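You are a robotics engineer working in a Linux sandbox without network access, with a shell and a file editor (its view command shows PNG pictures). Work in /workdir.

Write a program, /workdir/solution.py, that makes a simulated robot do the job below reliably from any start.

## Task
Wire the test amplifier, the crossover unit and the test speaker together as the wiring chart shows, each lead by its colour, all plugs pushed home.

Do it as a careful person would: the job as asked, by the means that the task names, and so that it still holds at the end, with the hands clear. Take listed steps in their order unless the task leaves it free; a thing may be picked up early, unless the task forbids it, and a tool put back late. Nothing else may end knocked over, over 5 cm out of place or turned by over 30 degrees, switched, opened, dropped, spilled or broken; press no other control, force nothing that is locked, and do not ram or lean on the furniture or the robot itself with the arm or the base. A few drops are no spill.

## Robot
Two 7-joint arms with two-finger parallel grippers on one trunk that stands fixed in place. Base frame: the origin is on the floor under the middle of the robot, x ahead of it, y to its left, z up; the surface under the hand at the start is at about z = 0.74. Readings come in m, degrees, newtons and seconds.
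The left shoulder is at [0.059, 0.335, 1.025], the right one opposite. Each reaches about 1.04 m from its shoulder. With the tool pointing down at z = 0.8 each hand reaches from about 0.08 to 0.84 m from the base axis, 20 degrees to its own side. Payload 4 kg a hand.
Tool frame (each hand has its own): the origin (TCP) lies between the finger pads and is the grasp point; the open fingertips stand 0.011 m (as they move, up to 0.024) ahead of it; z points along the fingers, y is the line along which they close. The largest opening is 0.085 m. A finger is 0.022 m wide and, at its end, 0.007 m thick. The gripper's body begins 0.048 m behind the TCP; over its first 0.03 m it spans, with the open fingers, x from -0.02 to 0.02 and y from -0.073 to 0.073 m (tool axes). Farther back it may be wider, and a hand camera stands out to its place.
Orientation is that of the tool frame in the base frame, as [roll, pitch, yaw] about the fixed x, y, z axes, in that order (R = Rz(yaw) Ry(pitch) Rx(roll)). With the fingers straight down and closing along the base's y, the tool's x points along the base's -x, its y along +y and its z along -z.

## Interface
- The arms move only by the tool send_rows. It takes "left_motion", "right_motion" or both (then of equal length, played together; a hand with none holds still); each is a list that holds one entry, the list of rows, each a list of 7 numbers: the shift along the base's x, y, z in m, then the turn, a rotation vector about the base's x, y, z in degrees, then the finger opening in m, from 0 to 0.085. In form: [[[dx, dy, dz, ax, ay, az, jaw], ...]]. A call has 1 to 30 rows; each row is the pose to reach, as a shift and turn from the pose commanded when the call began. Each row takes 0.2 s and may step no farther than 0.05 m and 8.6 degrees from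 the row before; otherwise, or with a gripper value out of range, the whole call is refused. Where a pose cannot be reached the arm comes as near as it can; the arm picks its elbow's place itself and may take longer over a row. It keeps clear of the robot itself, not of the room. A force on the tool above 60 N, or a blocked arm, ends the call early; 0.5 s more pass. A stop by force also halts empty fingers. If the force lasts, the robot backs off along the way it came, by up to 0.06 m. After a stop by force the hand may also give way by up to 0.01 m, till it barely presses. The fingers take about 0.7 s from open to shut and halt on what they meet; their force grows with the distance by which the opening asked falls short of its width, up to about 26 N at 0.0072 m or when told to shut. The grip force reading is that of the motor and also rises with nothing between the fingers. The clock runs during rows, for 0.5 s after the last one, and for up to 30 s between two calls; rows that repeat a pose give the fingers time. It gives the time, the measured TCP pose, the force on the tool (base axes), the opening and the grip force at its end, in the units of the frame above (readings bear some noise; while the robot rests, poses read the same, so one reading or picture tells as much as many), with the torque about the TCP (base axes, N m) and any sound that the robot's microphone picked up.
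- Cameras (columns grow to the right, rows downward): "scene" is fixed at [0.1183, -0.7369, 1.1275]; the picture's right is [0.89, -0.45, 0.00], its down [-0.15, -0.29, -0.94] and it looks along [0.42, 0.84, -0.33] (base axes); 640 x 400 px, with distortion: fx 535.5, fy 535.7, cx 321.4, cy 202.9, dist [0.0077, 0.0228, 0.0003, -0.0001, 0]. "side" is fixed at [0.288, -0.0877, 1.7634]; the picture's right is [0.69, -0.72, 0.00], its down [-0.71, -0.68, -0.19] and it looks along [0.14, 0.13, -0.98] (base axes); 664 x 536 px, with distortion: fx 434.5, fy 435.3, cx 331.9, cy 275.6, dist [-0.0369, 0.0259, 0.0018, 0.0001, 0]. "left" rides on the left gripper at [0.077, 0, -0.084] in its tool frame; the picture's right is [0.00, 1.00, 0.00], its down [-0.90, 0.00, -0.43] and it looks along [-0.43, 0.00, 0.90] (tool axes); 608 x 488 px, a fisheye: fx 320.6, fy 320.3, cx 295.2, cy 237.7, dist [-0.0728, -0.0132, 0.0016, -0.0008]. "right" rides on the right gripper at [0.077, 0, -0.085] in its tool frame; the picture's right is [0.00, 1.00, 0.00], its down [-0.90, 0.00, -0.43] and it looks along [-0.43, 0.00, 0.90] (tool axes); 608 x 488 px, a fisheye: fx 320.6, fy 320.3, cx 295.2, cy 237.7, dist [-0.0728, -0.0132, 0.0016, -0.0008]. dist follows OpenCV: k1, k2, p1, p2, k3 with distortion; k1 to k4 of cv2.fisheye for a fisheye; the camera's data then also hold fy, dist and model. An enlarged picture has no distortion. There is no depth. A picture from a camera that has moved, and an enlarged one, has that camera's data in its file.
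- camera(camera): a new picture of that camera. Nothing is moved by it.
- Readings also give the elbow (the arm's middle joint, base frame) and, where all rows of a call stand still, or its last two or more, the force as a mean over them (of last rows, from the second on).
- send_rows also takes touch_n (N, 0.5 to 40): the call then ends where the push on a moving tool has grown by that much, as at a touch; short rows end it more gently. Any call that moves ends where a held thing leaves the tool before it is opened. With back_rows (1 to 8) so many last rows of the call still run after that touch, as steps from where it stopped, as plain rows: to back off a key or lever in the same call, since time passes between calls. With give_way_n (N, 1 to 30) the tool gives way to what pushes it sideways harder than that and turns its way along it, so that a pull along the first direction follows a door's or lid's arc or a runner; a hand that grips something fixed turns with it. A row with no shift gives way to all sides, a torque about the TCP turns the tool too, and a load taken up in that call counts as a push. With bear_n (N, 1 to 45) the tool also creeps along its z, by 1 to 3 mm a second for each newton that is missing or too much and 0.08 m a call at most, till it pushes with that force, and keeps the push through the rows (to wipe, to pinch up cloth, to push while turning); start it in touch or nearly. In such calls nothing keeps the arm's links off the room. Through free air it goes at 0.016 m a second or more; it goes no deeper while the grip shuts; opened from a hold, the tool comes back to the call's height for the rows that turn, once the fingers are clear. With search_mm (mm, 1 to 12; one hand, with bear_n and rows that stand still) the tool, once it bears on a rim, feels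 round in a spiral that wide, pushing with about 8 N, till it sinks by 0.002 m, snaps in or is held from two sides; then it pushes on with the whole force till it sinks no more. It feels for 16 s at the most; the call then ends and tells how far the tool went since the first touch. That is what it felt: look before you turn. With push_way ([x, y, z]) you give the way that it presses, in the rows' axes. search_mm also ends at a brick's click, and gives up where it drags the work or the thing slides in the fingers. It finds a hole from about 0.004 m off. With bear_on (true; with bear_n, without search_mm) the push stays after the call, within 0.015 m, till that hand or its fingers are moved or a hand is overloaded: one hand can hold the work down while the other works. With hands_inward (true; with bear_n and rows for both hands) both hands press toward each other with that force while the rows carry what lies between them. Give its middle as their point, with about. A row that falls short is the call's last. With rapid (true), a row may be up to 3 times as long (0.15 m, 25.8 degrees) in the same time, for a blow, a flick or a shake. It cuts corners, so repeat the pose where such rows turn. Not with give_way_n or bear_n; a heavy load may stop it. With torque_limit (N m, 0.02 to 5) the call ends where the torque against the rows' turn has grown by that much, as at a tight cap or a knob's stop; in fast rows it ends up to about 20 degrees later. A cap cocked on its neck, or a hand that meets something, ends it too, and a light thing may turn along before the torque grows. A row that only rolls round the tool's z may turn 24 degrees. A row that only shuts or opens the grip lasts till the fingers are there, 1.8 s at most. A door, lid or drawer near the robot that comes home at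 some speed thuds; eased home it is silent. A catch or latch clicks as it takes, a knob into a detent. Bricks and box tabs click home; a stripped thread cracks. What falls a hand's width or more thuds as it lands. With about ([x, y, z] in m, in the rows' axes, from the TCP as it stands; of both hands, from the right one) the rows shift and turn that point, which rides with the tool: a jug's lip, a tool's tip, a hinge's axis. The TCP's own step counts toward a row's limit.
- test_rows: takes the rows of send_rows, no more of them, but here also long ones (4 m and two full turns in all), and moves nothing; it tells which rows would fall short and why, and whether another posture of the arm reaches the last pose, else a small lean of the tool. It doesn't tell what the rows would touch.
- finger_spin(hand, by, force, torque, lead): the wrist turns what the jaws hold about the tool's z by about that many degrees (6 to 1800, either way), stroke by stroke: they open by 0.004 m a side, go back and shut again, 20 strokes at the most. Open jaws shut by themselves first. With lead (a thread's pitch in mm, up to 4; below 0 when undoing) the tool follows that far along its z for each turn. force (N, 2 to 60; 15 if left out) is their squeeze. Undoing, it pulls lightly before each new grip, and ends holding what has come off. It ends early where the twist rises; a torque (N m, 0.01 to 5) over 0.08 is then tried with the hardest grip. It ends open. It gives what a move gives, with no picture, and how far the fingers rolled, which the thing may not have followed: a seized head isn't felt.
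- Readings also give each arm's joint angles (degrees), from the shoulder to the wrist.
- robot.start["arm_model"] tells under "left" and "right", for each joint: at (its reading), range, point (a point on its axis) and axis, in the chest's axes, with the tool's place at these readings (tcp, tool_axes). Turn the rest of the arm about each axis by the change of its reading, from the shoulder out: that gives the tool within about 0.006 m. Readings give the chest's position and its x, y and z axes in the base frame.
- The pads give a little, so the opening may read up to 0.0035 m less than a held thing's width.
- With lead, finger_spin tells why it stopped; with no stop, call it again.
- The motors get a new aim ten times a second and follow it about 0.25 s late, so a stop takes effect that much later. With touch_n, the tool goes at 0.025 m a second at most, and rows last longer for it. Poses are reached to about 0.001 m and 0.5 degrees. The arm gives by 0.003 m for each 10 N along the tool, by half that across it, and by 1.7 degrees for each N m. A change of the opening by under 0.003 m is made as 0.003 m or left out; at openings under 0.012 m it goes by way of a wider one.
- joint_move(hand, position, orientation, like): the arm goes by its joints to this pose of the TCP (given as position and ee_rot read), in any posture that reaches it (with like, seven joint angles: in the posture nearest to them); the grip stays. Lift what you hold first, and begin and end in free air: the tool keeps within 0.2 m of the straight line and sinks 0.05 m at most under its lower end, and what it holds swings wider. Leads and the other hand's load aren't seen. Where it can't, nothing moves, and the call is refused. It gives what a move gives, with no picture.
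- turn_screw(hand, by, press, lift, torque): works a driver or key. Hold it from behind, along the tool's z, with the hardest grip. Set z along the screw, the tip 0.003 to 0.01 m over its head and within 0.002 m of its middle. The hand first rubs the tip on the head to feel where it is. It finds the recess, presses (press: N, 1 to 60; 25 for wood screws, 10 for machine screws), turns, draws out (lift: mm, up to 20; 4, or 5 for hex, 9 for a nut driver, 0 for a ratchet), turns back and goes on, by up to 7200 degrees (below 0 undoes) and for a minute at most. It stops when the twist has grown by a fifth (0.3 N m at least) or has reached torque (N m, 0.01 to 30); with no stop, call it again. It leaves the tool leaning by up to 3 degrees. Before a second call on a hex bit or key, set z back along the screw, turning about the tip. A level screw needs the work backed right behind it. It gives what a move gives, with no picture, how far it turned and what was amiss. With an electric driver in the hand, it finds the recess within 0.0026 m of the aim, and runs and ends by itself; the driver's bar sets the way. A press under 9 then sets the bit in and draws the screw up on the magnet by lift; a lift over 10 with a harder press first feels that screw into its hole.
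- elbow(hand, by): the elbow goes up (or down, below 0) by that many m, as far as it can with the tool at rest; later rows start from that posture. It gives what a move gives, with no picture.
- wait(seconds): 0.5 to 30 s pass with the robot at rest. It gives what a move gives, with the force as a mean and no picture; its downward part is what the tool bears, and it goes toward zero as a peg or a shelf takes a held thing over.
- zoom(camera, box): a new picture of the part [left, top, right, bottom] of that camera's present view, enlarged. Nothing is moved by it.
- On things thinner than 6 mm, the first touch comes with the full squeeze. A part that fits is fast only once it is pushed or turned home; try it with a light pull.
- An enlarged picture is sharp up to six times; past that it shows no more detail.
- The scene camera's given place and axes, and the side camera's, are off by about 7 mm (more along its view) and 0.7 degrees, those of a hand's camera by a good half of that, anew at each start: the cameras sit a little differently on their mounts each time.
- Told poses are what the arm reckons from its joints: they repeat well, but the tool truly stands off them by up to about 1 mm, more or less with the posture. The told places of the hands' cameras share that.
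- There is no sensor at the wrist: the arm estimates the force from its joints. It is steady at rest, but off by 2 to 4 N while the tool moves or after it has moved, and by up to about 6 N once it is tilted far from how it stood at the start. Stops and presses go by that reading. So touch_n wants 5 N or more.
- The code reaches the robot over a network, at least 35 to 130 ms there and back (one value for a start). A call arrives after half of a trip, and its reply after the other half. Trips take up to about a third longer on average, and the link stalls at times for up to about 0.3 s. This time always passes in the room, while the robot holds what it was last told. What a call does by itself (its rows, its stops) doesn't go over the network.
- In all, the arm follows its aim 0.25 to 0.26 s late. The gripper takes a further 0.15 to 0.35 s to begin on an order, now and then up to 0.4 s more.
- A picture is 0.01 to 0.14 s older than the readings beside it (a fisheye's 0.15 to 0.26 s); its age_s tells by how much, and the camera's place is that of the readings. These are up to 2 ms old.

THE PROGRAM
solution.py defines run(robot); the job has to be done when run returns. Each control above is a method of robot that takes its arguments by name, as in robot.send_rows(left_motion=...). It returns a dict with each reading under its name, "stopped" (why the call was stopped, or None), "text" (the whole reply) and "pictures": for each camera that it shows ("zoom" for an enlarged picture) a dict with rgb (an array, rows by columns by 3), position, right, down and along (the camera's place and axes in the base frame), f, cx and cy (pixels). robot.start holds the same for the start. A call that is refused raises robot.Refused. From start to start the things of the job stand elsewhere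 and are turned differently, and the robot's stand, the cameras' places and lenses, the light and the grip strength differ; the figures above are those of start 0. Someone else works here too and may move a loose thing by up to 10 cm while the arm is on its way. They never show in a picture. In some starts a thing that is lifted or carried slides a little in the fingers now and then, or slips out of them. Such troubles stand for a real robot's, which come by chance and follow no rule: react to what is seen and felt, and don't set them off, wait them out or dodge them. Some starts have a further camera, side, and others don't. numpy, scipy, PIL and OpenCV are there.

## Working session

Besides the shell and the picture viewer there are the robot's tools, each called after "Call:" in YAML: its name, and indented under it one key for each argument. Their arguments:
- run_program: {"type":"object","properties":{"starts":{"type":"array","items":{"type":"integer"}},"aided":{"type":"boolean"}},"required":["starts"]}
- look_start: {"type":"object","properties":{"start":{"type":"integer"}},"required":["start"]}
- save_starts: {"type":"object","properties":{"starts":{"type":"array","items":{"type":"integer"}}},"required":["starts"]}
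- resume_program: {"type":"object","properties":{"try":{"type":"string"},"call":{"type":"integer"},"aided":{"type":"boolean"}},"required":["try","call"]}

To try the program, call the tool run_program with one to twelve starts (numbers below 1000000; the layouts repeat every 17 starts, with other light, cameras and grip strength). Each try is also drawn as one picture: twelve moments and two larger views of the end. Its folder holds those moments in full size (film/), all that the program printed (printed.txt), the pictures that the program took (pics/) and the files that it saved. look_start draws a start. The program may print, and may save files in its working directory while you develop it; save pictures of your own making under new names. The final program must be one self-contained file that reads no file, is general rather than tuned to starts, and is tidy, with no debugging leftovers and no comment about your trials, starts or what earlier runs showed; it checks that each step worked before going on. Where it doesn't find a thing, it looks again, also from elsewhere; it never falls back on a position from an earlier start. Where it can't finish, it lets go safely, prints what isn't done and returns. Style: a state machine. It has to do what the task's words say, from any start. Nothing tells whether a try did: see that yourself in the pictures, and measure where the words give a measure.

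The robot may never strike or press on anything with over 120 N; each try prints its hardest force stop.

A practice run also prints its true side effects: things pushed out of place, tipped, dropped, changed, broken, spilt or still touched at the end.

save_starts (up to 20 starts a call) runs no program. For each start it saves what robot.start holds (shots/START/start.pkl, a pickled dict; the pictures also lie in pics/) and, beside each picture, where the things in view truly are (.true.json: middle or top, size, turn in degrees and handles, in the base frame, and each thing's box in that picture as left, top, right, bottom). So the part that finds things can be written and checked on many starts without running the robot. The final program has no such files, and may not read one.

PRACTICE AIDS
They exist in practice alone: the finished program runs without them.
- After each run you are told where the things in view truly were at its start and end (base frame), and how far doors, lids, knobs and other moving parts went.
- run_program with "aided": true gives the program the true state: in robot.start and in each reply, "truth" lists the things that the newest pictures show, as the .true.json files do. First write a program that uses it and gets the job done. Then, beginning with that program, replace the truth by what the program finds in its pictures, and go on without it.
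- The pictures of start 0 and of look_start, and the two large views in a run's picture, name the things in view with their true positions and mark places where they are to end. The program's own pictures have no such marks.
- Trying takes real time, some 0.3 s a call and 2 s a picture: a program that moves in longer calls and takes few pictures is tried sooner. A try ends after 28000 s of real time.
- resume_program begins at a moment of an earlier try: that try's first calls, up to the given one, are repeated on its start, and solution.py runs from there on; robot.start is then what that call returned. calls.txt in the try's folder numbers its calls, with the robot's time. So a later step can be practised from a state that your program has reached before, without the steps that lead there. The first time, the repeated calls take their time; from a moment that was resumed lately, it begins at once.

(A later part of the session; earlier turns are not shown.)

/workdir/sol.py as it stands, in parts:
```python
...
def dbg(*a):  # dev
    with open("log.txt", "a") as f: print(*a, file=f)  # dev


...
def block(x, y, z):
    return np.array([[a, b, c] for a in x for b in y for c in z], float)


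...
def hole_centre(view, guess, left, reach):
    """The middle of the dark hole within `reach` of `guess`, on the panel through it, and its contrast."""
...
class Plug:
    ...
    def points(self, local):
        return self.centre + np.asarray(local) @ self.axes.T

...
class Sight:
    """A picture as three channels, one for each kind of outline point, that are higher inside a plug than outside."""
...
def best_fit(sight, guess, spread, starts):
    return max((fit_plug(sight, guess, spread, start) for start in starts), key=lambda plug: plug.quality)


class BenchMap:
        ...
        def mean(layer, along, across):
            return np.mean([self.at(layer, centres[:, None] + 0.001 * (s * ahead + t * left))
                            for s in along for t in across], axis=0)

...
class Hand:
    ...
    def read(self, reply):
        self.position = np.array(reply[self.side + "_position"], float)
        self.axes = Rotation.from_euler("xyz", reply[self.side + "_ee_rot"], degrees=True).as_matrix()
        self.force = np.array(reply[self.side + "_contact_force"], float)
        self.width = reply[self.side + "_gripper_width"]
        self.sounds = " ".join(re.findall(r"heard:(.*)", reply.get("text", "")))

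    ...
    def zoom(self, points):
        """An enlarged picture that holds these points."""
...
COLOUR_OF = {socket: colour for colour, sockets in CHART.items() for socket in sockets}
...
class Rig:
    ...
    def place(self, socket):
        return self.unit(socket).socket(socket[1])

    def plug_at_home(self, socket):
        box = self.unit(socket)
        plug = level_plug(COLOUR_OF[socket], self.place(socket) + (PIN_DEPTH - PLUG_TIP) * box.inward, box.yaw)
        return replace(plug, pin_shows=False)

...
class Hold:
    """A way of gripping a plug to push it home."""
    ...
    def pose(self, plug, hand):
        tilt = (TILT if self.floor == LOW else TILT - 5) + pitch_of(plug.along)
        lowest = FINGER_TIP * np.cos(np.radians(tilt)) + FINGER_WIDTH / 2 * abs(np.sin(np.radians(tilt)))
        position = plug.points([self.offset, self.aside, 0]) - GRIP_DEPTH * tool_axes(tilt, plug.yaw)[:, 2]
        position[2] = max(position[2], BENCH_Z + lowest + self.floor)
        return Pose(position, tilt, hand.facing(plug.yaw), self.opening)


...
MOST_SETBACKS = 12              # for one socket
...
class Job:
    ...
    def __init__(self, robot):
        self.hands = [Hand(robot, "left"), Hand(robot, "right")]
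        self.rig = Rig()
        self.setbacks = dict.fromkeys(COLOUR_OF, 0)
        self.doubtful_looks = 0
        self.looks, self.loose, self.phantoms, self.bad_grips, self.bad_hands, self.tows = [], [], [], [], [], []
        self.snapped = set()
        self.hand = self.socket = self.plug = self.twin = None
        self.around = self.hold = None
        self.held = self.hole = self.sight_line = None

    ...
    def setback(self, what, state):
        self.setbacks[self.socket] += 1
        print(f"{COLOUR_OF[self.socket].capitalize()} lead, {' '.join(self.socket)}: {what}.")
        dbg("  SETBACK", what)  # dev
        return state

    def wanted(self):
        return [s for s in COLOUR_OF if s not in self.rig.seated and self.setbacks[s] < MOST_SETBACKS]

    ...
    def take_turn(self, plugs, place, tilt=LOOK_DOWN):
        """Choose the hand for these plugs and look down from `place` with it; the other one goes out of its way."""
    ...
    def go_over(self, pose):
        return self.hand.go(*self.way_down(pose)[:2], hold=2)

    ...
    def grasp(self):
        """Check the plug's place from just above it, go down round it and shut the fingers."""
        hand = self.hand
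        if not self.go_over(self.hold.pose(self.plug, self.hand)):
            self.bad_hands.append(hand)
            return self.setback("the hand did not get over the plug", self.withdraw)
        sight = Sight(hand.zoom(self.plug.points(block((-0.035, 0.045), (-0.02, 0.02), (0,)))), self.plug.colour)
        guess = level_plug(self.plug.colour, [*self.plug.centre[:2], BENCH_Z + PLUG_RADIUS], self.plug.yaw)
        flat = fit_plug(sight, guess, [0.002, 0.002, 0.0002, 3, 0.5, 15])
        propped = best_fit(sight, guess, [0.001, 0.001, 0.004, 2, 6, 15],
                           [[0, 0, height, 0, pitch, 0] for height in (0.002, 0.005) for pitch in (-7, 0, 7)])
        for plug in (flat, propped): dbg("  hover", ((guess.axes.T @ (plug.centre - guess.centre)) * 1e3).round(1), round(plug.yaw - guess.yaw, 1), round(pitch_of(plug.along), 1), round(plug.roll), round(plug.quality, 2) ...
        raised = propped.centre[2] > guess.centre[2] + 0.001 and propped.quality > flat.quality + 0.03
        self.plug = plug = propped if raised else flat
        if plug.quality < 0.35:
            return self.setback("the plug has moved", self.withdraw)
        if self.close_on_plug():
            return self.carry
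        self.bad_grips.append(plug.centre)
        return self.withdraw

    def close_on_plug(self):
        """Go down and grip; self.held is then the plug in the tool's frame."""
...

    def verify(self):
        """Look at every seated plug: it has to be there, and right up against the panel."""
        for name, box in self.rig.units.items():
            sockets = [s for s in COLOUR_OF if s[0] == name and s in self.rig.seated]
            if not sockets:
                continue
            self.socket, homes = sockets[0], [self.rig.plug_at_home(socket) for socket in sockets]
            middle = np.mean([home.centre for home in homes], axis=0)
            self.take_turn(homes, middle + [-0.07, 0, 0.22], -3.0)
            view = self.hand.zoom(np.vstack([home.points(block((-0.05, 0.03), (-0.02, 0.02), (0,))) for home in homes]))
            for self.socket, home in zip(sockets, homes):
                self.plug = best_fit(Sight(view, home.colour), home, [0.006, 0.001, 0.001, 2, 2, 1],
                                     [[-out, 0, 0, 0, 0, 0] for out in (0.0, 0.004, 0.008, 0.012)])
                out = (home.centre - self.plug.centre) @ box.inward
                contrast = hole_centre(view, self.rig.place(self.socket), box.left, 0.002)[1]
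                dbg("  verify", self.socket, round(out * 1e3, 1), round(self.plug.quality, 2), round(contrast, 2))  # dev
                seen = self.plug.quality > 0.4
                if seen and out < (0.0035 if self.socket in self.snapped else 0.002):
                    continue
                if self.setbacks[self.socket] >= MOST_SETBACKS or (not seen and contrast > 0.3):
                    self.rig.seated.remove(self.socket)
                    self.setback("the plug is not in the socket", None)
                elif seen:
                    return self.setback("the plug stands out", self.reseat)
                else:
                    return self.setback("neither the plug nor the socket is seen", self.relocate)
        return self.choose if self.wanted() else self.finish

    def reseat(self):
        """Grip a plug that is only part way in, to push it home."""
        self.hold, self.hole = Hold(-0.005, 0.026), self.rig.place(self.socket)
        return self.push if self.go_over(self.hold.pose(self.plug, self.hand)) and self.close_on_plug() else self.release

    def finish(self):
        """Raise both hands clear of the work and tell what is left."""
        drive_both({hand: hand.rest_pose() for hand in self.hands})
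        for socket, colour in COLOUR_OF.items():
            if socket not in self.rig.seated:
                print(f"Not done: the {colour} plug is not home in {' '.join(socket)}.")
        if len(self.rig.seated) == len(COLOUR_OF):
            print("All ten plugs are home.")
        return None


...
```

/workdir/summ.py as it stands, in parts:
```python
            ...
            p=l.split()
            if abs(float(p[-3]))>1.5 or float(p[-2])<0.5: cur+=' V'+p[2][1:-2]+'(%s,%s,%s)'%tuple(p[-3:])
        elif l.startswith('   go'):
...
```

```bash
cd /workdir; python3 summ.py runs/016_start*
```

```text
===== runs/016_start17 t 431.7 All ten plugs are home.

   
    s TWEETER R(0.448,-0.092,-6);    x HIGH L(0.460,-0.035,61);    s COM R(0.561,0.012,2);    x COM L(0.523,-0.001,60);    x IN- L(0.532,0.117,7);    a MINUS L(0.531,0.172,30);    x IN+ L(0.557,0.268,19);    a PLUS L(0.538,0.311,40);
   x LOW: R(0.480,-0.234,-19) q0.93 X0.003,0.013 m9 TOW 3.4 -0.025 !the plug has to be drawn into the open; <stopped in row 1 (right hand): the force on the to>
    x LOW R(0.411,-0.222,-8);
   s WOOFER: R(0.413,-0.240,-80) q1.0 m11 lo-2/30 c0.0 ok18.23 VIN-(-1.7,0.96,0.18) VLOW(-2.0,1.0,0.03) VCOM(-2.6,1.0,-0.02) VHIGH(-2.5,0.95,-0.01) VCOM(-1.6,0.99,0.01)

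===== runs/016_start21 t 490.6 All ten plugs are home.

   
    x HIGH R(0.544,-0.036,-11);
   s TWEETER: R(0.568,-0.122,-31) q0.98 m2 TOW 2.06 -0.025 !the plug has to be drawn into the open;
    s TWEETER R(0.569,-0.108,-33);    s COM R(0.591,0.013,18);    x COM L(0.576,0.043,64);    a MINUS L(0.550,0.177,3);    x IN- L(0.557,0.123,-38);    x IN+ L(0.584,0.330,-7);    a PLUS L(0.590,0.377,42);
   x LOW: R(0.539,-0.147,15) q0.9 X-0.017,0.006 m10 TOW 3.71 -0.065 !the plug has to be drawn into the open;

   x LOW: R(0.541,-0.260,-14) q1.0 m11 TOW 3.37 -0.025 !the plug has to be drawn into the open;
    x LOW R(0.544,-0.207,5);    s WOOFER R(0.525,-0.211,-56);
===== runs/016_start25 t 446.4 All ten plugs are home.

   
    x HIGH R(0.541,-0.106,-20);    s TWEETER R(0.575,-0.210,-29);    s COM R(0.605,-0.045,24);    x COM L(0.547,-0.048,65);    x IN- L(0.594,0.082,29);    a MINUS L(0.565,0.123,34);
   a PLUS: L(0.558,0.239,-27) q0.97 m7 HI-2/30 c2.28 ok18.88

   x IN+: L(0.602,0.144,-16) q0.89 X-0.024,-0.008 m8 TOW 4.24 -0.075 !the plug has to be drawn into the open;
    x IN+ R(0.517,0.086,-56);
   x LOW: R(0.545,-0.305,6) q0.95 X0.011,0.013 m10 lo-9/24 c1.98 ok18.08

   s WOOFER: R(0.515,-0.307,-53) q1.0 m11 lo-2/30 c0.0 ok18.39 VCOM(-1.6,1.0,0.0)

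===== runs/016_start28 t 455.6 All ten plugs are home.

   

   x IN-: L(0.604,0.212,11) q0.98 m1 TOW 4.17 -0.025 !the plug has to be drawn into the open;
    x LOW L(0.552,-0.081,10);    s WOOFER R(0.561,-0.123,-64);    s TWEETER R(0.583,-0.024,-4);
   x HIGH: L(0.594,0.035,35) q1.0 m5 HI-2/24 c1.91 ok18.84

   x IN-: L(0.526,0.262,58) q0.97 m6 HI-2/24 c2.43 ok18.6
    a MINUS L(0.537,0.306,40);    s COM R(0.585,0.116,-43);
   x COM: L(0.509,0.172,108) q0.99 m9 HI-2/24 c2.98 ok18.95
    x IN+ L(0.558,0.335,0);
   a PLUS: L(0.575,0.362,52) q0.97 m11 lo-2/30 c0.0 ok18.91 VHIGH(-1.8,1.0,-0.03) VWOOFER(-2.0,1.0,-0.01) VCOM(-2.2,1.0,-0.01) VTWEETER(-2.3,0.85,-0.02)

===== runs/016_start32 t 430.0 All ten plugs are home.

   
    s COM R(0.597,0.064,15);    x COM L(0.562,0.086,56);    x IN- L(0.599,0.250,8);    a MINUS L(0.581,0.297,28);    x IN+ L(0.573,0.378,25);    a PLUS L(0.552,0.420,51);    x LOW R(0.560,-0.121,-32);    s WOOFER R(0.504,-0.176,-48);    s TWEETER R(0.557,-0.057,36);
   x HIGH: R(0.625,-0.047,-15) q0.92 m10 TOW 2.57 -0.025 !the plug has to be drawn into the open; <stopped in row 7 (right hand): the force on the to>

   x HIGH: L(0.562,0.022,33) q0.93 m11 HI-2/24 c1.99 ok18.6 VWOOFER(-1.6,1.0,-0.0) VCOM(-1.6,1.0,-0.01) VTWEETER(-1.7,0.89,-0.01) VMINUS(-1.7,0.96,0.03)

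===== runs/016_start33 t 441.9 All ten plugs are home.

   
    a MINUS L(0.579,0.068,2);    x IN- L(0.582,0.017,-23);
   x LOW: R(0.499,-0.247,-28) q0.98 m3 HI-2/24 c3.92 ok18.84
    s WOOFER R(0.487,-0.284,-72);    s COM R(0.558,-0.103,-5);
   x COM: L(0.605,-0.030,57) q0.96 X-0.023,-0.013 m6 TOW 7.5 -0.09 !the plug has to be drawn into the open;
    x COM L(0.553,-0.030,73);    x HIGH R(0.594,-0.204,7);    s TWEETER R(0.606,-0.256,-14);    x IN+ L(0.551,0.185,-14);
   a PLUS: L(0.566,0.233,38) q0.98 m11 lo-2/30 c0.0 ok20.15 VIN+(-1.7,0.95,-0.02) VIN-(-1.8,0.99,0.03) VCOM(-1.6,1.0,-0.02) VPLUS(-1.8,0.92,0.0) VMINUS(-2.1,0.95,0.12)
```

View /workdir/runs/016_start28/film.png

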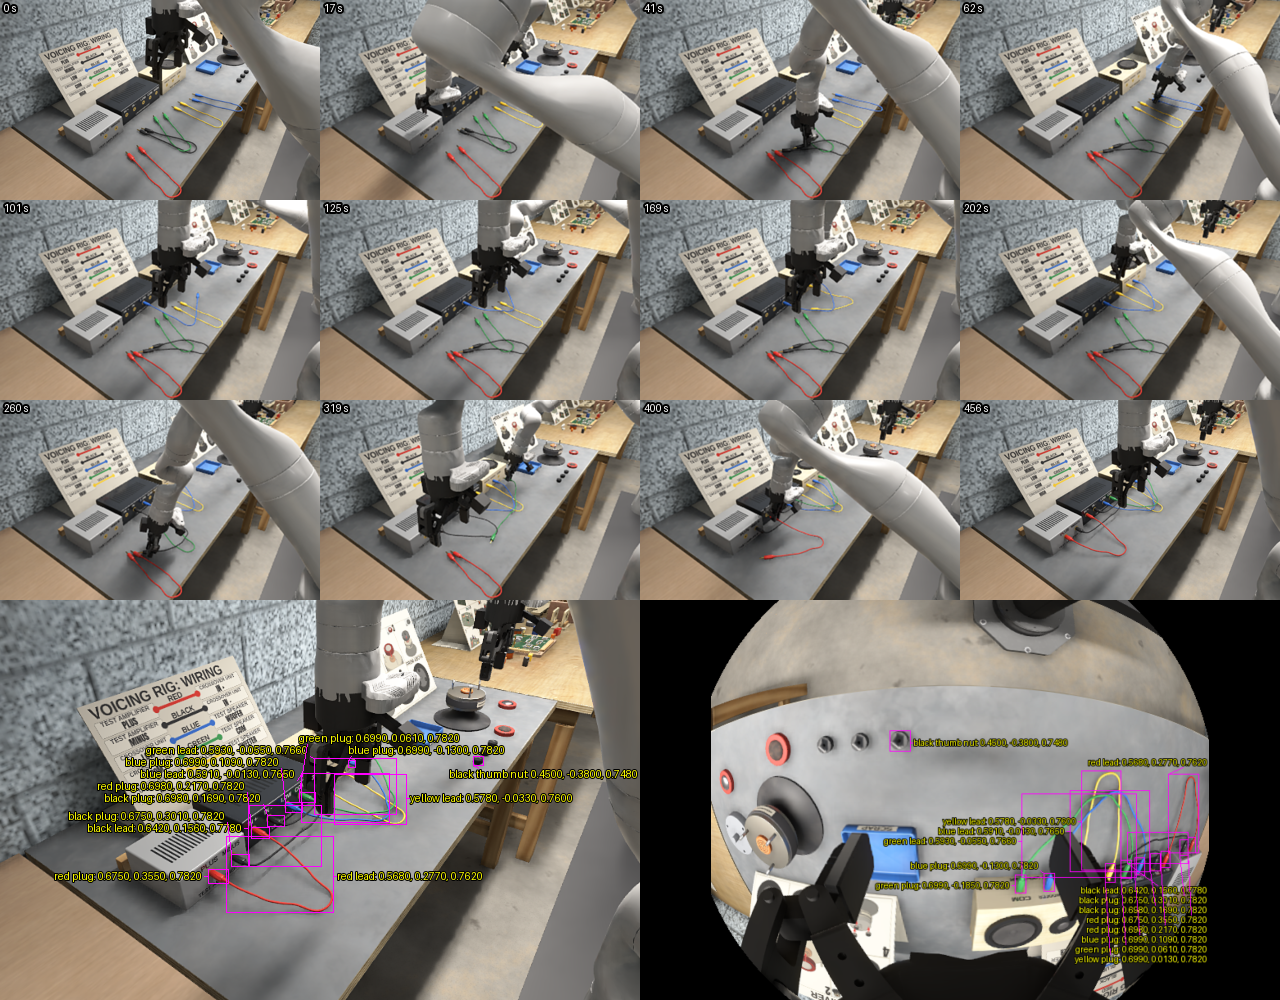

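```bash
cd /workdir && grep -c pop runs/01[246]*/log.txt | grep -v ":0"; cat > ed.py <<'EOF'
def sub(path, old, new, count=1):
    path='/workdir/src/'+path
    s=open(path).read()
    assert s.count(old)>=1, (path, old[:60])
    open(path,'w').write(s.replace(old,new,count))
def between(path, start, end, new):
    path='/workdir/src/'+path
    s=open(path).read(); i=s.index(start); j=s.index(end,i) if end else len(s)
    open(path,'w').write(s[:i]+new+s[j:])
B,S,G,H,P,J='p1_base.py p2_sock.py p3_plug.py p4_hand.py p5_plan.py p6_job.py'.split()
EOF
python3 - <<'EOF'
from ed import *
between(J,'    def verify(self):','    def finish(self):','''    def verify(self):
        """Look at every seated plug: it has to be there, and right up against the panel."""
        for name, box in self.rig.units.items():
            homes = {s: self.rig.plug_at_home(s) for s in COLOUR_OF if s[0] == name and s in self.rig.seated}
            if not homes:
                continue
            middle = np.mean([home.centre for home in homes.values()], axis=0)
            self.take_turn(list(homes.values()), middle + [-0.07, 0, 0.22], -3.0)
            view = self.hand.zoom(np.vstack([home.points(block((-0.05, 0.03), (-0.02, 0.02), (0,))) for home in homes.values()]))
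            plugs = {socket: best_fit(Sight(view, home.colour), home, [0.006, 0.001, 0.001, 2, 2, 1],
                                      [[-out, 0, 0, 0, 0, 0] for out in (0.0, 0.004, 0.008, 0.012)])
                     for socket, home in homes.items()}
            outs = {socket: (homes[socket].centre - plug.centre) @ box.inward for socket, plug in plugs.items() if plug.quality > 0.4}
            deepest = np.clip(min(outs.values(), default=0.0), -0.003, 0.001)
            for self.socket, self.plug in plugs.items():
                seen, reseats = self.socket in outs, self.reseated.count(self.socket)
                dbg("  verify", self.socket, round((outs.get(self.socket, 0.099) - deepest) * 1e3, 1), round(self.plug.quality, 2), round(deepest * 1e3, 1))  # dev
                pushed_home = self.socket in self.snapped or reseats > 0
                if seen and pushed_home and outs[self.socket] - deepest < 0.0022 + 0.0006 * min(reseats, 3):
                    continue
                empty = not seen and hole_centre(view, self.rig.place(self.socket), box.left, 0.002)[1] > 0.3
                if empty or self.setbacks[self.socket] >= MOST_SETBACKS:
                    self.rig.seated.remove(self.socket)
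                    self.setback("the plug is not in the socket", None)
                elif seen:
                    return self.setback("the plug needs another push", self.reseat)
                else:
                    return self.setback("neither the plug nor the socket is seen", self.relocate)
        return self.choose if self.wanted() else self.finish

    def reseat(self):
        """Grip a plug that may be only part way in, to push it home."""
        self.hold, self.hole = Hold(-0.005, 0.026), self.rig.place(self.socket)
        if self.go_over(self.hold.pose(self.plug, self.hand)) and self.close_on_plug():
            self.reseated.append(self.socket)
            return self.push
        return self.release

''')
sub(J,'        self.snapped = set()\n','        self.snapped, self.reseated = set(), []\n')
sub(J,'''        if self.close_on_plug():
            return self.carry
''','''        if self.close_on_plug():
            self.reseated = [socket for socket in self.reseated if socket != self.socket]
            return self.carry
''')
EOF
sed -i 's/if abs(float(p\[-3\]))>1.5 or float(p\[-2\])<0.5/if abs(float(p[-3]))>1.5 or float(p[-2])<0.7/' summ.py
./build.sh && cp sol.py solution.py && python3 -c "import sol"
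```

```text
runs/012_start28/log.txt:1
```

Call:
run_program:
  starts: [35,36,37,39,40,41,43,44,46,47,48,45]

```text
start 35: the program ran to its end; ended at 429 s after 224 calls; force stops 0; side effects: none; picture: runs/017_start35/film.png
truly, at the start (base frame, m): black lead middle [0.372, 0.156, 0.744]; black plug middle [0.497, 0.19, 0.747], turned -82.0 degrees; black plug middle [0.495, 0.149, 0.747], turned -83.0 degrees; red lead middle [0.318, 0.279, 0.743]; red plug middle [0.441, 0.246, 0.747], turned -116.0 degrees; red plug middle [0.42, 0.203, 0.747], turned -115.0 degrees; blue lead middle [0.33, -0.228, 0.743]; blue plug middle [0.447, -0.179, 0.747], turned -78.0 degrees; blue plug middle [0.457, -0.226, 0.747], turned -78.0 degrees; green lead middle [0.402, 0.072, 0.743]; green plug middle [0.517, 0.019, 0.747], turned -124.0 degrees; green plug middle [0.488, -0.02, 0.747], turned -127.0 degrees; yellow lead middle [0.414, -0.124, 0.743]; yellow plug middle [0.532, -0.078, 0.747], turned -80.0 degrees; yellow plug middle [0.541, -0.125, 0.747], turned -80.0 degrees; test amplifier middle [0.685, 0.245, 0.777], turned -90.0 degrees
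truly, at the end (base frame, m): black lead middle [0.474, 0.142, 0.761]; black plug middle [0.598, 0.203, 0.782], turned -90.0 degrees; black plug middle [0.589, 0.075, 0.782], turned -92.0 degrees; red lead middle [0.475, 0.196, 0.762]; red plug middle [0.598, 0.257, 0.782], turned -90.0 degrees; red plug middle [0.591, 0.123, 0.782], turned -92.0 degrees; blue lead middle [0.494, -0.131, 0.77]; blue plug middle [0.587, 0.015, 0.782], turned -92.0 degrees; blue plug middle [0.599, -0.23, 0.782], turned -90.0 degrees; green lead middle [0.488, -0.162, 0.762]; green plug middle [0.585, -0.033, 0.782], turned -92.0 degrees; green plug middle [0.599, -0.285, 0.782], turned -90.0 degrees; yellow lead middle [0.476, -0.154, 0.761]; yellow plug middle [0.583, -0.081, 0.782], turned -92.0 degrees; yellow plug middle [0.599, -0.175, 0.782], turned -90.0 degrees; black thumb nut middle [0.35, -0.48, 0.748], turned 90.0 degrees
Green lead, speaker COM: the fingers did not close on the plug.
All ten plugs are home.

start 36: the program ran to its end; ended at 559 s after 301 calls; force stops 0; side effects: none; picture: runs/017_start36/film.png
truly, at the start (base frame, m): black lead middle [0.44, 0.205, 0.744]; black plug middle [0.552, 0.249, 0.747], turned -87.0 degrees; black plug middle [0.571, 0.206, 0.747], turned -78.0 degrees; red lead middle [0.46, 0.384, 0.743]; red plug middle [0.586, 0.37, 0.747], turned -107.0 degrees; red plug middle [0.572, 0.324, 0.747], turned -107.0 degrees; blue lead middle [0.479, -0.124, 0.745]; blue plug middle [0.594, -0.176, 0.747], turned -125.0 degrees; blue plug middle [0.566, -0.215, 0.747], turned -124.0 degrees; green lead middle [0.471, 0.146, 0.744]; green plug middle [0.596, 0.133, 0.747], turned -111.0 degrees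; green plug middle [0.582, 0.083, 0.747], turned -106.0 degrees; yellow lead middle [0.456, -0.117, 0.744]; yellow plug middle [0.557, -0.044, 0.747], turned -67.0 degrees; yellow plug middle [0.58, -0.083, 0.747], turned -68.0 degrees; test amplifier middle [0.735, 0.295, 0.777], turned -90.0 degrees
truly, at the end (base frame, m): black lead middle [0.521, 0.191, 0.762]; black plug middle [0.649, 0.253, 0.782], turned -90.0 degrees; black plug middle [0.631, 0.117, 0.782], turned -89.0 degrees; red lead middle [0.521, 0.241, 0.762]; red plug middle [0.649, 0.307, 0.782], turned -90.0 degrees; red plug middle [0.63, 0.165, 0.782], turned -89.0 degrees; blue lead middle [0.537, -0.07, 0.777]; blue plug middle [0.631, 0.057, 0.782], turned -89.0 degrees; blue plug middle [0.636, -0.188, 0.782], turned 89.0 degrees; green lead middle [0.526, -0.115, 0.78]; green plug middle [0.631, 0.009, 0.782], turned -89.0 degrees; green plug middle [0.635, -0.243, 0.782], turned -92.0 degrees; yellow lead middle [0.536, -0.045, 0.77]; yellow plug middle [0.632, -0.039, 0.782], turned -89.0 degrees; yellow plug middle [0.638, -0.133, 0.782], turned -92.0 degrees; black thumb nut middle [0.4, -0.43, 0.748], turned 90.0 degrees
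Blue lead, crossover LOW: the plug has to be drawn into the open.
Blue lead, crossover LOW: the fingers met something.
Blue lead, crossover LOW: the plug has to be drawn into the open.
Blue lead, crossover LOW: the plug has to be drawn into the open.
Blue lead, crossover LOW: the plug has to be drawn into the open.
Blue lead, crossover LOW: the plug has to be drawn into the open.
All ten plugs are home.

start 37: the program ran to its end; ended at 530 s after 288 calls; force stops 0; side effects: none; picture: runs/017_start37/film.png
truly, at the start (base frame, m): black lead middle [0.426, 0.058, 0.744]; black plug middle [0.54, 0.092, 0.747], turned -89.0 degrees; black plug middle [0.558, 0.049, 0.747], turned -87.0 degrees; red lead middle [0.346, 0.195, 0.743]; red plug middle [0.473, 0.202, 0.747], turned -98.0 degrees; red plug middle [0.466, 0.155, 0.747], turned -98.0 degrees; blue lead middle [0.392, -0.291, 0.743]; blue plug middle [0.515, -0.261, 0.747], turned -87.0 degrees; blue plug middle [0.517, -0.309, 0.747], turned -87.0 degrees; green lead middle [0.392, 0.014, 0.744]; green plug middle [0.509, -0.038, 0.747], turned -125.0 degrees; green plug middle [0.48, -0.076, 0.747], turned -124.0 degrees; yellow lead middle [0.393, -0.218, 0.743]; yellow plug middle [0.511, -0.171, 0.747], turned -79.0 degrees; yellow plug middle [0.52, -0.219, 0.747], turned -79.0 degrees; test amplifier middle [0.678, 0.2, 0.777], turned -91.0 degrees
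truly, at the end (base frame, m): black lead middle [0.505, 0.036, 0.763]; black plug middle [0.591, 0.159, 0.782], turned -91.0 degrees; black plug middle [0.599, 0.019, 0.782], turned -89.0 degrees; red lead middle [0.477, 0.137, 0.762]; red plug middle [0.592, 0.213, 0.782], turned -91.0 degrees; red plug middle [0.599, 0.067, 0.782], turned -90.0 degrees; blue lead middle [0.492, -0.163, 0.764]; blue plug middle [0.599, -0.041, 0.782], turned -89.0 degrees; blue plug middle [0.599, -0.279, 0.782], turned -91.0 degrees; green lead middle [0.518, -0.173, 0.769]; green plug middle [0.599, -0.089, 0.782], turned -90.0 degrees; green plug middle [0.599, -0.334, 0.782], turned -91.0 degrees; yellow lead middle [0.483, -0.169, 0.756]; yellow plug middle [0.599, -0.137, 0.782], turned -90.0 degrees; yellow plug middle [0.599, -0.225, 0.782], turned -90.0 degrees; test speaker middle [0.685, -0.3, 0.786], turned -90.0 degrees
Yellow lead, speaker TWEETER: the plug has to be drawn into the open.
Yellow lead, speaker TWEETER: the plug has to be drawn into the open.
Yellow lead, speaker TWEETER: the plug has to be drawn into the open.
Yellow lead, speaker TWEETER: the plug has to be drawn into the open.
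Yellow lead, speaker TWEETER: the plug has to be drawn into the open.
Yellow lead, speaker TWEETER: the plug has to be drawn into the open.
All ten plugs are home.

start 39: the program ran to its end; ended at 420 s after 222 calls; force stops 0; side effects: none; picture: runs/017_start39/film.png
truly, at the start (base frame, m): black lead middle [0.416, 0.001, 0.744]; black plug middle [0.531, 0.07, 0.747], turned -68.0 degrees; black plug middle [0.533, 0.018, 0.747], turned -65.0 degrees; red lead middle [0.371, 0.221, 0.743]; red plug middle [0.497, 0.217, 0.747], turned -103.0 degrees; red plug middle [0.487, 0.17, 0.747], turned -103.0 degrees; blue lead middle [0.424, -0.439, 0.743]; blue plug middle [0.537, -0.381, 0.747], turned -74.0 degrees; blue plug middle [0.551, -0.427, 0.747], turned -74.0 degrees; green lead middle [0.386, -0.067, 0.744]; green plug middle [0.496, -0.03, 0.747], turned -88.0 degrees; green plug middle [0.521, -0.071, 0.747], turned -85.0 degrees; yellow lead middle [0.43, -0.177, 0.743]; yellow plug middle [0.548, -0.133, 0.747], turned -81.0 degrees; yellow plug middle [0.556, -0.18, 0.747], turned -81.0 degrees; test amplifier middle [0.665, 0.147, 0.777], turned -85.0 degrees
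truly, at the end (base frame, m): black lead middle [0.471, 0.023, 0.761]; black plug middle [0.583, 0.098, 0.782], turned -85.0 degrees; black plug middle [0.599, -0.031, 0.782], turned -90.0 degrees; red lead middle [0.469, 0.073, 0.762]; red plug middle [0.578, 0.152, 0.782], turned -85.0 degrees; red plug middle [0.599, 0.017, 0.782], turned -90.0 degrees; blue lead middle [0.489, -0.206, 0.761]; blue plug middle [0.599, -0.091, 0.782], turned -90.0 degrees; blue plug middle [0.593, -0.327, 0.782], turned -93.0 degrees; green lead middle [0.488, -0.256, 0.766]; green plug middle [0.599, -0.139, 0.782], turned -90.0 degrees; green plug middle [0.591, -0.381, 0.782], turned -93.0 degrees; yellow lead middle [0.476, -0.228, 0.761]; yellow plug middle [0.599, -0.187, 0.782], turned -90.0 degrees; yellow plug middle [0.596, -0.272, 0.782], turned -93.0 degrees; spike box middle [0.415, 0.46, 0.748], turned -6.0 degrees
All ten plugs are home.

start 40: the program ran to its end; ended at 444 s after 227 calls; force stops 0; side effects: none; picture: runs/017_start40/film.png
truly, at the start (base frame, m): black lead middle [0.412, 0.129, 0.743]; black plug middle [0.537, 0.149, 0.747], turned -92.0 degrees; black plug middle [0.535, 0.101, 0.747], turned -92.0 degrees; red lead middle [0.395, 0.258, 0.743]; red plug middle [0.508, 0.316, 0.747], turned -74.0 degrees; red plug middle [0.521, 0.269, 0.747], turned -74.0 degrees; blue lead middle [0.333, -0.26, 0.743]; blue plug middle [0.451, -0.212, 0.747], turned -79.0 degrees; blue plug middle [0.46, -0.259, 0.747], turned -79.0 degrees; green lead middle [0.382, 0.021, 0.743]; green plug middle [0.507, -0.001, 0.747], turned -111.0 degrees; green plug middle [0.489, -0.046, 0.747], turned -111.0 degrees; yellow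 lead middle [0.388, -0.11, 0.743]; yellow plug middle [0.515, -0.106, 0.747], turned -99.0 degrees; yellow plug middle [0.507, -0.153, 0.747], turned -99.0 degrees; test amplifier middle [0.676, 0.249, 0.777], turned -91.0 degrees
truly, at the end (base frame, m): black lead middle [0.471, 0.137, 0.761]; black plug middle [0.589, 0.209, 0.782], turned -91.0 degrees; black plug middle [0.591, 0.066, 0.782], turned -88.0 degrees; red lead middle [0.47, 0.187, 0.762]; red plug middle [0.59, 0.263, 0.782], turned -91.0 degrees; red plug middle [0.588, 0.114, 0.782], turned -87.0 degrees; blue lead middle [0.488, -0.115, 0.765]; blue plug middle [0.593, 0.006, 0.782], turned -87.0 degrees; blue plug middle [0.599, -0.23, 0.782], turned -90.0 degrees; green lead middle [0.49, -0.165, 0.766]; green plug middle [0.595, -0.042, 0.782], turned -87.0 degrees; green plug middle [0.599, -0.285, 0.782], turned -90.0 degrees; yellow lead middle [0.477, -0.132, 0.759]; yellow plug middle [0.597, -0.09, 0.782], turned -88.0 degrees; yellow plug middle [0.599, -0.175, 0.782], turned -90.0 degrees; black thumb nut middle [0.35, -0.48, 0.748], turned 90.0 degrees
Green lead, speaker COM: the plug has to be drawn into the open.
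All ten plugs are home.

start 41: the program ran to its end; ended at 421 s after 229 calls; force stops 0; side effects: none; picture: runs/017_start41/film.png
truly, at the start (base frame, m): black lead middle [0.422, 0.148, 0.743]; black plug middle [0.548, 0.132, 0.747], turned -109.0 degrees; black plug middle [0.532, 0.086, 0.747], turned -109.0 degrees; red lead middle [0.423, 0.281, 0.743]; red plug middle [0.547, 0.257, 0.747], turned -112.0 degrees; red plug middle [0.529, 0.213, 0.747], turned -112.0 degrees; blue lead middle [0.422, -0.204, 0.743]; blue plug middle [0.548, -0.191, 0.747], turned -95.0 degrees; blue plug middle [0.544, -0.239, 0.747], turned -95.0 degrees; green lead middle [0.429, -0.045, 0.743]; green plug middle [0.536, 0.018, 0.747], turned -71.0 degrees; green plug middle [0.554, -0.019, 0.747], turned -72.0 degrees; yellow lead middle [0.388, -0.138, 0.745]; yellow plug middle [0.509, -0.11, 0.747], turned 106.0 degrees; yellow plug middle [0.505, -0.159, 0.748], turned 72.0 degrees; test amplifier middle [0.676, 0.247, 0.777], turned -91.0 degrees
truly, at the end (base frame, m): black lead middle [0.475, 0.134, 0.762]; black plug middle [0.589, 0.206, 0.782], turned -91.0 degrees; black plug middle [0.599, 0.069, 0.782], turned -90.0 degrees; red lead middle [0.475, 0.189, 0.761]; red plug middle [0.59, 0.26, 0.782], turned -91.0 degrees; red plug middle [0.599, 0.117, 0.782], turned -90.0 degrees; blue lead middle [0.495, -0.119, 0.765]; blue plug middle [0.599, 0.009, 0.782], turned -90.0 degrees; blue plug middle [0.599, -0.229, 0.782], turned -90.0 degrees; green lead middle [0.493, -0.154, 0.765]; green plug middle [0.599, -0.039, 0.782], turned -90.0 degrees; green plug middle [0.599, -0.284, 0.782], turned -91.0 degrees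; yellow lead middle [0.486, -0.134, 0.762]; yellow plug middle [0.599, -0.087, 0.782], turned 90.0 degrees; yellow plug middle [0.599, -0.174, 0.782], turned 89.0 degrees; black thumb nut middle [0.35, -0.48, 0.748], turned 90.0 degrees
Red lead, crossover IN+: the plug has to be drawn into the open.
All ten plugs are home.

start 43: the program ran to its end; ended at 410 s after 216 calls; force stops 0; side effects: none; picture: runs/017_start43/film.png
truly, at the start (base frame, m): black lead middle [0.36, 0.167, 0.743]; black plug middle [0.486, 0.154, 0.747], turned -107.0 degrees; black plug middle [0.472, 0.108, 0.747], turned -107.0 degrees; red lead middle [0.416, 0.343, 0.743]; red plug middle [0.538, 0.311, 0.747], turned -116.0 degrees; red plug middle [0.518, 0.267, 0.747], turned -116.0 degrees; blue lead middle [0.429, -0.34, 0.743]; blue plug middle [0.535, -0.27, 0.747], turned -68.0 degrees; blue plug middle [0.553, -0.314, 0.747], turned -68.0 degrees; green lead middle [0.364, 0.038, 0.743]; green plug middle [0.493, 0.039, 0.747], turned -97.0 degrees; green plug middle [0.48, 0.002, 0.747], turned -97.0 degrees; yellow lead middle [0.38, -0.046, 0.743]; yellow plug middle [0.493, -0.096, 0.747], turned -123.0 degrees; yellow plug middle [0.47, -0.138, 0.747], turned -129.0 degrees; test speaker middle [0.685, -0.25, 0.786], turned -90.0 degrees
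truly, at the end (base frame, m): black lead middle [0.479, 0.138, 0.761]; black plug middle [0.598, 0.203, 0.782], turned -90.0 degrees; black plug middle [0.599, 0.069, 0.782], turned -90.0 degrees; red lead middle [0.479, 0.186, 0.762]; red plug middle [0.598, 0.257, 0.782], turned -90.0 degrees; red plug middle [0.599, 0.117, 0.782], turned -90.0 degrees; blue lead middle [0.492, -0.11, 0.762]; blue plug middle [0.599, 0.009, 0.782], turned -90.0 degrees; blue plug middle [0.599, -0.23, 0.782], turned -90.0 degrees; green lead middle [0.492, -0.161, 0.769]; green plug middle [0.599, -0.039, 0.782], turned -90.0 degrees; green plug middle [0.599, -0.285, 0.782], turned -90.0 degrees; yellow lead middle [0.477, -0.129, 0.764]; yellow plug middle [0.599, -0.087, 0.782], turned -90.0 degrees; yellow plug middle [0.599, -0.175, 0.782], turned -90.0 degrees; black thumb nut middle [0.35, -0.48, 0.748], turned 90.0 degrees
All ten plugs are home.

start 44: the program ran to its end; ended at 497 s after 263 calls; force stops 0; side effects: none; picture: runs/017_start44/film.png
truly, at the start (base frame, m): black lead middle [0.393, 0.235, 0.743]; black plug middle [0.519, 0.246, 0.747], turned -97.0 degrees; black plug middle [0.513, 0.198, 0.747], turned -97.0 degrees; red lead middle [0.388, 0.306, 0.743]; red plug middle [0.507, 0.345, 0.747], turned -81.0 degrees; red plug middle [0.515, 0.298, 0.747], turned -81.0 degrees; blue lead middle [0.402, -0.125, 0.743]; blue plug middle [0.522, -0.161, 0.747], turned -121.0 degrees; blue plug middle [0.503, -0.204, 0.747], turned -118.0 degrees; green lead middle [0.401, 0.063, 0.743]; green plug middle [0.513, 0.124, 0.747], turned -73.0 degrees; green plug middle [0.527, 0.078, 0.747], turned -73.0 degrees;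 yellow lead middle [0.434, -0.033, 0.743]; yellow plug middle [0.559, -0.023, 0.747], turned -96.0 degrees; yellow plug middle [0.555, -0.07, 0.747], turned -99.0 degrees; test amplifier middle [0.685, 0.345, 0.777], turned -90.0 degrees
truly, at the end (base frame, m): black lead middle [0.48, 0.24, 0.761]; black plug middle [0.599, 0.303, 0.782], turned -90.0 degrees; black plug middle [0.599, 0.169, 0.782], turned -90.0 degrees; red lead middle [0.48, 0.286, 0.762]; red plug middle [0.599, 0.357, 0.782], turned -90.0 degrees; red plug middle [0.599, 0.218, 0.782], turned -90.0 degrees; blue lead middle [0.491, -0.008, 0.765]; blue plug middle [0.599, 0.109, 0.782], turned -90.0 degrees; blue plug middle [0.599, -0.13, 0.782], turned -90.0 degrees; green lead middle [0.496, -0.043, 0.766]; green plug middle [0.599, 0.061, 0.782], turned -90.0 degrees; green plug middle [0.598, -0.185, 0.782], turned -90.0 degrees; yellow lead middle [0.478, -0.032, 0.759]; yellow plug middle [0.599, 0.013, 0.782], turned -90.0 degrees; yellow plug middle [0.599, -0.075, 0.782], turned -90.0 degrees; black thumb nut middle [0.35, -0.38, 0.748], turned 90.0 degrees
Blue lead, crossover LOW: the plug has to be drawn into the open.
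Blue lead, crossover LOW: the hand did not get to the socket.
Blue lead, crossover LOW: the plug has to be drawn into the open.
All ten plugs are home.

start 46: the program ran to its end; ended at 470 s after 249 calls; force stops 0; side effects: none; picture: runs/017_start46/film.png
truly, at the start (base frame, m): black lead middle [0.493, 0.234, 0.745]; black plug middle [0.61, 0.246, 0.748], turned 104.0 degrees; black plug middle [0.612, 0.196, 0.747], turned 69.0 degrees; red lead middle [0.529, 0.407, 0.743]; red plug middle [0.655, 0.394, 0.747], turned -107.0 degrees; red plug middle [0.641, 0.348, 0.747], turned -107.0 degrees; blue lead middle [0.498, -0.195, 0.743]; blue plug middle [0.62, -0.184, 0.747], turned -100.0 degrees; blue plug middle [0.624, -0.232, 0.747], turned -95.0 degrees; green lead middle [0.483, 0.136, 0.743]; green plug middle [0.608, 0.117, 0.747], turned -110.0 degrees; green plug middle [0.593, 0.071, 0.747], turned -107.0 degrees; yellow lead middle [0.499, -0.091, 0.745]; yellow plug middle [0.617, -0.074, 0.748], turned 104.0 degrees; yellow plug middle [0.62, -0.119, 0.747], turned 74.0 degrees; black thumb nut middle [0.45, -0.43, 0.748], turned 90.0 degrees
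truly, at the end (base frame, m): black lead middle [0.585, 0.192, 0.765]; black plug middle [0.699, 0.252, 0.782], turned 90.0 degrees; black plug middle [0.687, 0.121, 0.782], turned 90.0 degrees; red lead middle [0.574, 0.242, 0.762]; red plug middle [0.699, 0.306, 0.782], turned -89.0 degrees; red plug middle [0.687, 0.169, 0.782], turned -90.0 degrees; blue lead middle [0.586, -0.063, 0.766]; blue plug middle [0.687, 0.061, 0.782], turned -90.0 degrees; blue plug middle [0.698, -0.181, 0.782], turned -90.0 degrees; green lead middle [0.587, -0.114, 0.768]; green plug middle [0.687, 0.013, 0.782], turned -90.0 degrees; green plug middle [0.698, -0.236, 0.782], turned -89.0 degrees; yellow lead middle [0.579, -0.086, 0.765]; yellow plug middle [0.686, -0.035, 0.782], turned 90.0 degrees; yellow plug middle [0.697, -0.126, 0.782], turned 90.0 degrees; black thumb nut middle [0.45, -0.43, 0.748], turned 90.0 degrees
Yellow lead, crossover HIGH: the plug needs another push.
Yellow lead, crossover HIGH: no snap was heard.
Red lead, crossover IN+: the plug needs another push.
Red lead, crossover IN+: no snap was heard.
Black lead, crossover IN-: neither the plug nor the socket is seen.
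All ten plugs are home.

start 47: the program ran to its end; ended at 405 s after 210 calls; force stops 0; side effects: none; picture: runs/017_start47/film.png
truly, at the start (base frame, m): black lead middle [0.36, 0.164, 0.743]; black plug middle [0.482, 0.196, 0.747], turned -87.0 degrees; black plug middle [0.485, 0.148, 0.747], turned -87.0 degrees; red lead middle [0.303, 0.26, 0.743]; red plug middle [0.423, 0.301, 0.747], turned -82.0 degrees; red plug middle [0.43, 0.253, 0.747], turned -82.0 degrees; blue lead middle [0.294, -0.224, 0.743]; blue plug middle [0.42, -0.232, 0.747], turned -104.0 degrees; blue plug middle [0.409, -0.278, 0.747], turned -104.0 degrees; green lead middle [0.336, 0.005, 0.743]; green plug middle [0.447, 0.067, 0.747], turned -72.0 degrees; green plug middle [0.462, 0.021, 0.747], turned -72.0 degrees; yellow lead middle [0.36, -0.146, 0.743]; yellow plug middle [0.473, -0.088, 0.747], turned -74.0 degrees; yellow plug middle [0.486, -0.134, 0.747], turned -74.0 degrees; test speaker middle [0.62, -0.257, 0.786], turned -87.0 degrees
truly, at the end (base frame, m): black lead middle [0.423, 0.132, 0.762]; black plug middle [0.547, 0.2, 0.782], turned -85.0 degrees; black plug middle [0.537, 0.063, 0.782], turned -90.0 degrees; red lead middle [0.42, 0.18, 0.762]; red plug middle [0.542, 0.254, 0.782], turned -85.0 degrees; red plug middle [0.536, 0.111, 0.782], turned -90.0 degrees; blue lead middle [0.429, -0.12, 0.765]; blue plug middle [0.537, 0.003, 0.782], turned -89.0 degrees; blue plug middle [0.533, -0.241, 0.782], turned -88.0 degrees; green lead middle [0.432, -0.171, 0.766]; green plug middle [0.538, -0.045, 0.782], turned -89.0 degrees; green plug middle [0.536, -0.296, 0.782], turned -87.0 degrees; yellow lead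 middle [0.414, -0.138, 0.758]; yellow plug middle [0.538, -0.093, 0.782], turned -90.0 degrees; yellow plug middle [0.53, -0.186, 0.782], turned -87.0 degrees; test speaker middle [0.62, -0.257, 0.786], turned -87.0 degrees
All ten plugs are home.

start 48: the program ran to its end; ended at 408 s after 214 calls; force stops 0; side effects: none; picture: runs/017_start48/film.png
truly, at the start (base frame, m): black lead middle [0.528, 0.09, 0.743]; black plug middle [0.653, 0.11, 0.747], turned -92.0 degrees; black plug middle [0.651, 0.062, 0.747], turned -92.0 degrees; red lead middle [0.421, 0.147, 0.743]; red plug middle [0.533, 0.205, 0.747], turned -74.0 degrees; red plug middle [0.547, 0.158, 0.747], turned -74.0 degrees; blue lead middle [0.456, -0.291, 0.743]; blue plug middle [0.582, -0.292, 0.747], turned -101.0 degrees; blue plug middle [0.573, -0.339, 0.747], turned -101.0 degrees; green lead middle [0.488, -0.128, 0.743]; green plug middle [0.588, -0.048, 0.747], turned -63.0 degrees; green plug middle [0.608, -0.093, 0.747], turned -62.0 degrees; yellow lead middle [0.472, -0.209, 0.743]; yellow plug middle [0.587, -0.168, 0.747], turned -79.0 degrees; yellow plug middle [0.6, -0.202, 0.747], turned -79.0 degrees; test amplifier middle [0.785, 0.195, 0.777], turned -90.0 degrees
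truly, at the end (base frame, m): black lead middle [0.579, 0.088, 0.761]; black plug middle [0.699, 0.153, 0.782], turned -90.0 degrees; black plug middle [0.699, 0.019, 0.782], turned -90.0 degrees; red lead middle [0.579, 0.136, 0.762]; red plug middle [0.699, 0.207, 0.782], turned -90.0 degrees; red plug middle [0.699, 0.067, 0.782], turned -90.0 degrees; blue lead middle [0.588, -0.164, 0.777]; blue plug middle [0.699, -0.041, 0.782], turned -90.0 degrees; blue plug middle [0.689, -0.284, 0.782], turned -95.0 degrees; green lead middle [0.587, -0.197, 0.786]; green plug middle [0.699, -0.089, 0.782], turned -90.0 degrees; green plug middle [0.684, -0.339, 0.782], turned -96.0 degrees; yellow lead middle [0.586, -0.172, 0.772]; yellow plug middle [0.699, -0.137, 0.782], turned -90.0 degrees; yellow plug middle [0.694, -0.229, 0.782], turned -95.0 degrees; spike box middle [0.515, 0.51, 0.748], turned -6.0 degrees
All ten plugs are home.

start 45: the program ran to its end; ended at 702 s after 343 calls; force stops 0; side effects: none; picture: runs/017_start45/film.png
truly, at the start (base frame, m): black lead middle [0.49, 0.206, 0.746]; black plug middle [0.617, 0.231, 0.747], turned -86.0 degrees; black plug middle [0.608, 0.212, 0.747], turned -79.0 degrees; red lead middle [0.447, 0.361, 0.743]; red plug middle [0.574, 0.353, 0.747], turned -104.0 degrees; red plug middle [0.562, 0.307, 0.747], turned -104.0 degrees; blue lead middle [0.438, -0.127, 0.743]; blue plug middle [0.556, -0.081, 0.747], turned -80.0 degrees; blue plug middle [0.565, -0.128, 0.747], turned -80.0 degrees; green lead middle [0.502, 0.177, 0.744]; green plug middle [0.622, 0.138, 0.747], turned -120.0 degrees; green plug middle [0.601, 0.098, 0.747], turned -119.0 degrees; yellow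 lead middle [0.465, 0.008, 0.743]; yellow plug middle [0.59, 0.024, 0.747], turned -93.0 degrees; yellow plug middle [0.587, -0.024, 0.747], turned -93.0 degrees; test amplifier middle [0.762, 0.343, 0.777], turned -90.0 degrees
truly, at the end (base frame, m): black lead middle [0.58, 0.235, 0.764]; black plug middle [0.699, 0.169, 0.782], turned -90.0 degrees; black plug middle [0.675, 0.301, 0.782], turned -90.0 degrees; red lead middle [0.595, 0.231, 0.766]; red plug middle [0.675, 0.355, 0.782], turned -89.0 degrees; red plug middle [0.699, 0.217, 0.782], turned -89.0 degrees; blue lead middle [0.591, -0.013, 0.765]; blue plug middle [0.699, 0.109, 0.782], turned -90.0 degrees; blue plug middle [0.699, -0.13, 0.782], turned -90.0 degrees; green lead middle [0.593, -0.056, 0.766]; green plug middle [0.699, 0.061, 0.782], turned -90.0 degrees; green plug middle [0.699, -0.185, 0.782], turned -91.0 degrees; yellow lead middle [0.578, -0.033, 0.76]; yellow plug middle [0.699, 0.013, 0.782], turned -90.0 degrees; yellow plug middle [0.699, -0.075, 0.782], turned -90.0 degrees; black thumb nut middle [0.45, -0.38, 0.748], turned 90.0 degrees
Black lead, crossover IN-: the plug has to be drawn into the open.
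Black lead, amplifier MINUS: the plug has to be drawn into the open.
Green lead, crossover COM: the hand did not get to the socket.
Green lead, crossover COM: the hand did not get to the socket.
Green lead, crossover COM: the hand did not get to the socket.
Red lead, crossover IN+: the plug needs another push.
Red lead, crossover IN+: the fingers met something.
Red lead, crossover IN+: the plug needs another push.
Red lead, crossover IN+: the fingers met something.
Red lead, crossover IN+: the plug needs another push.
Red lead, crossover IN+: the fingers met something.
Red lead, crossover IN+: the plug needs another push.
Red lead, crossover IN+: no snap was heard.
All ten plugs are home.
```

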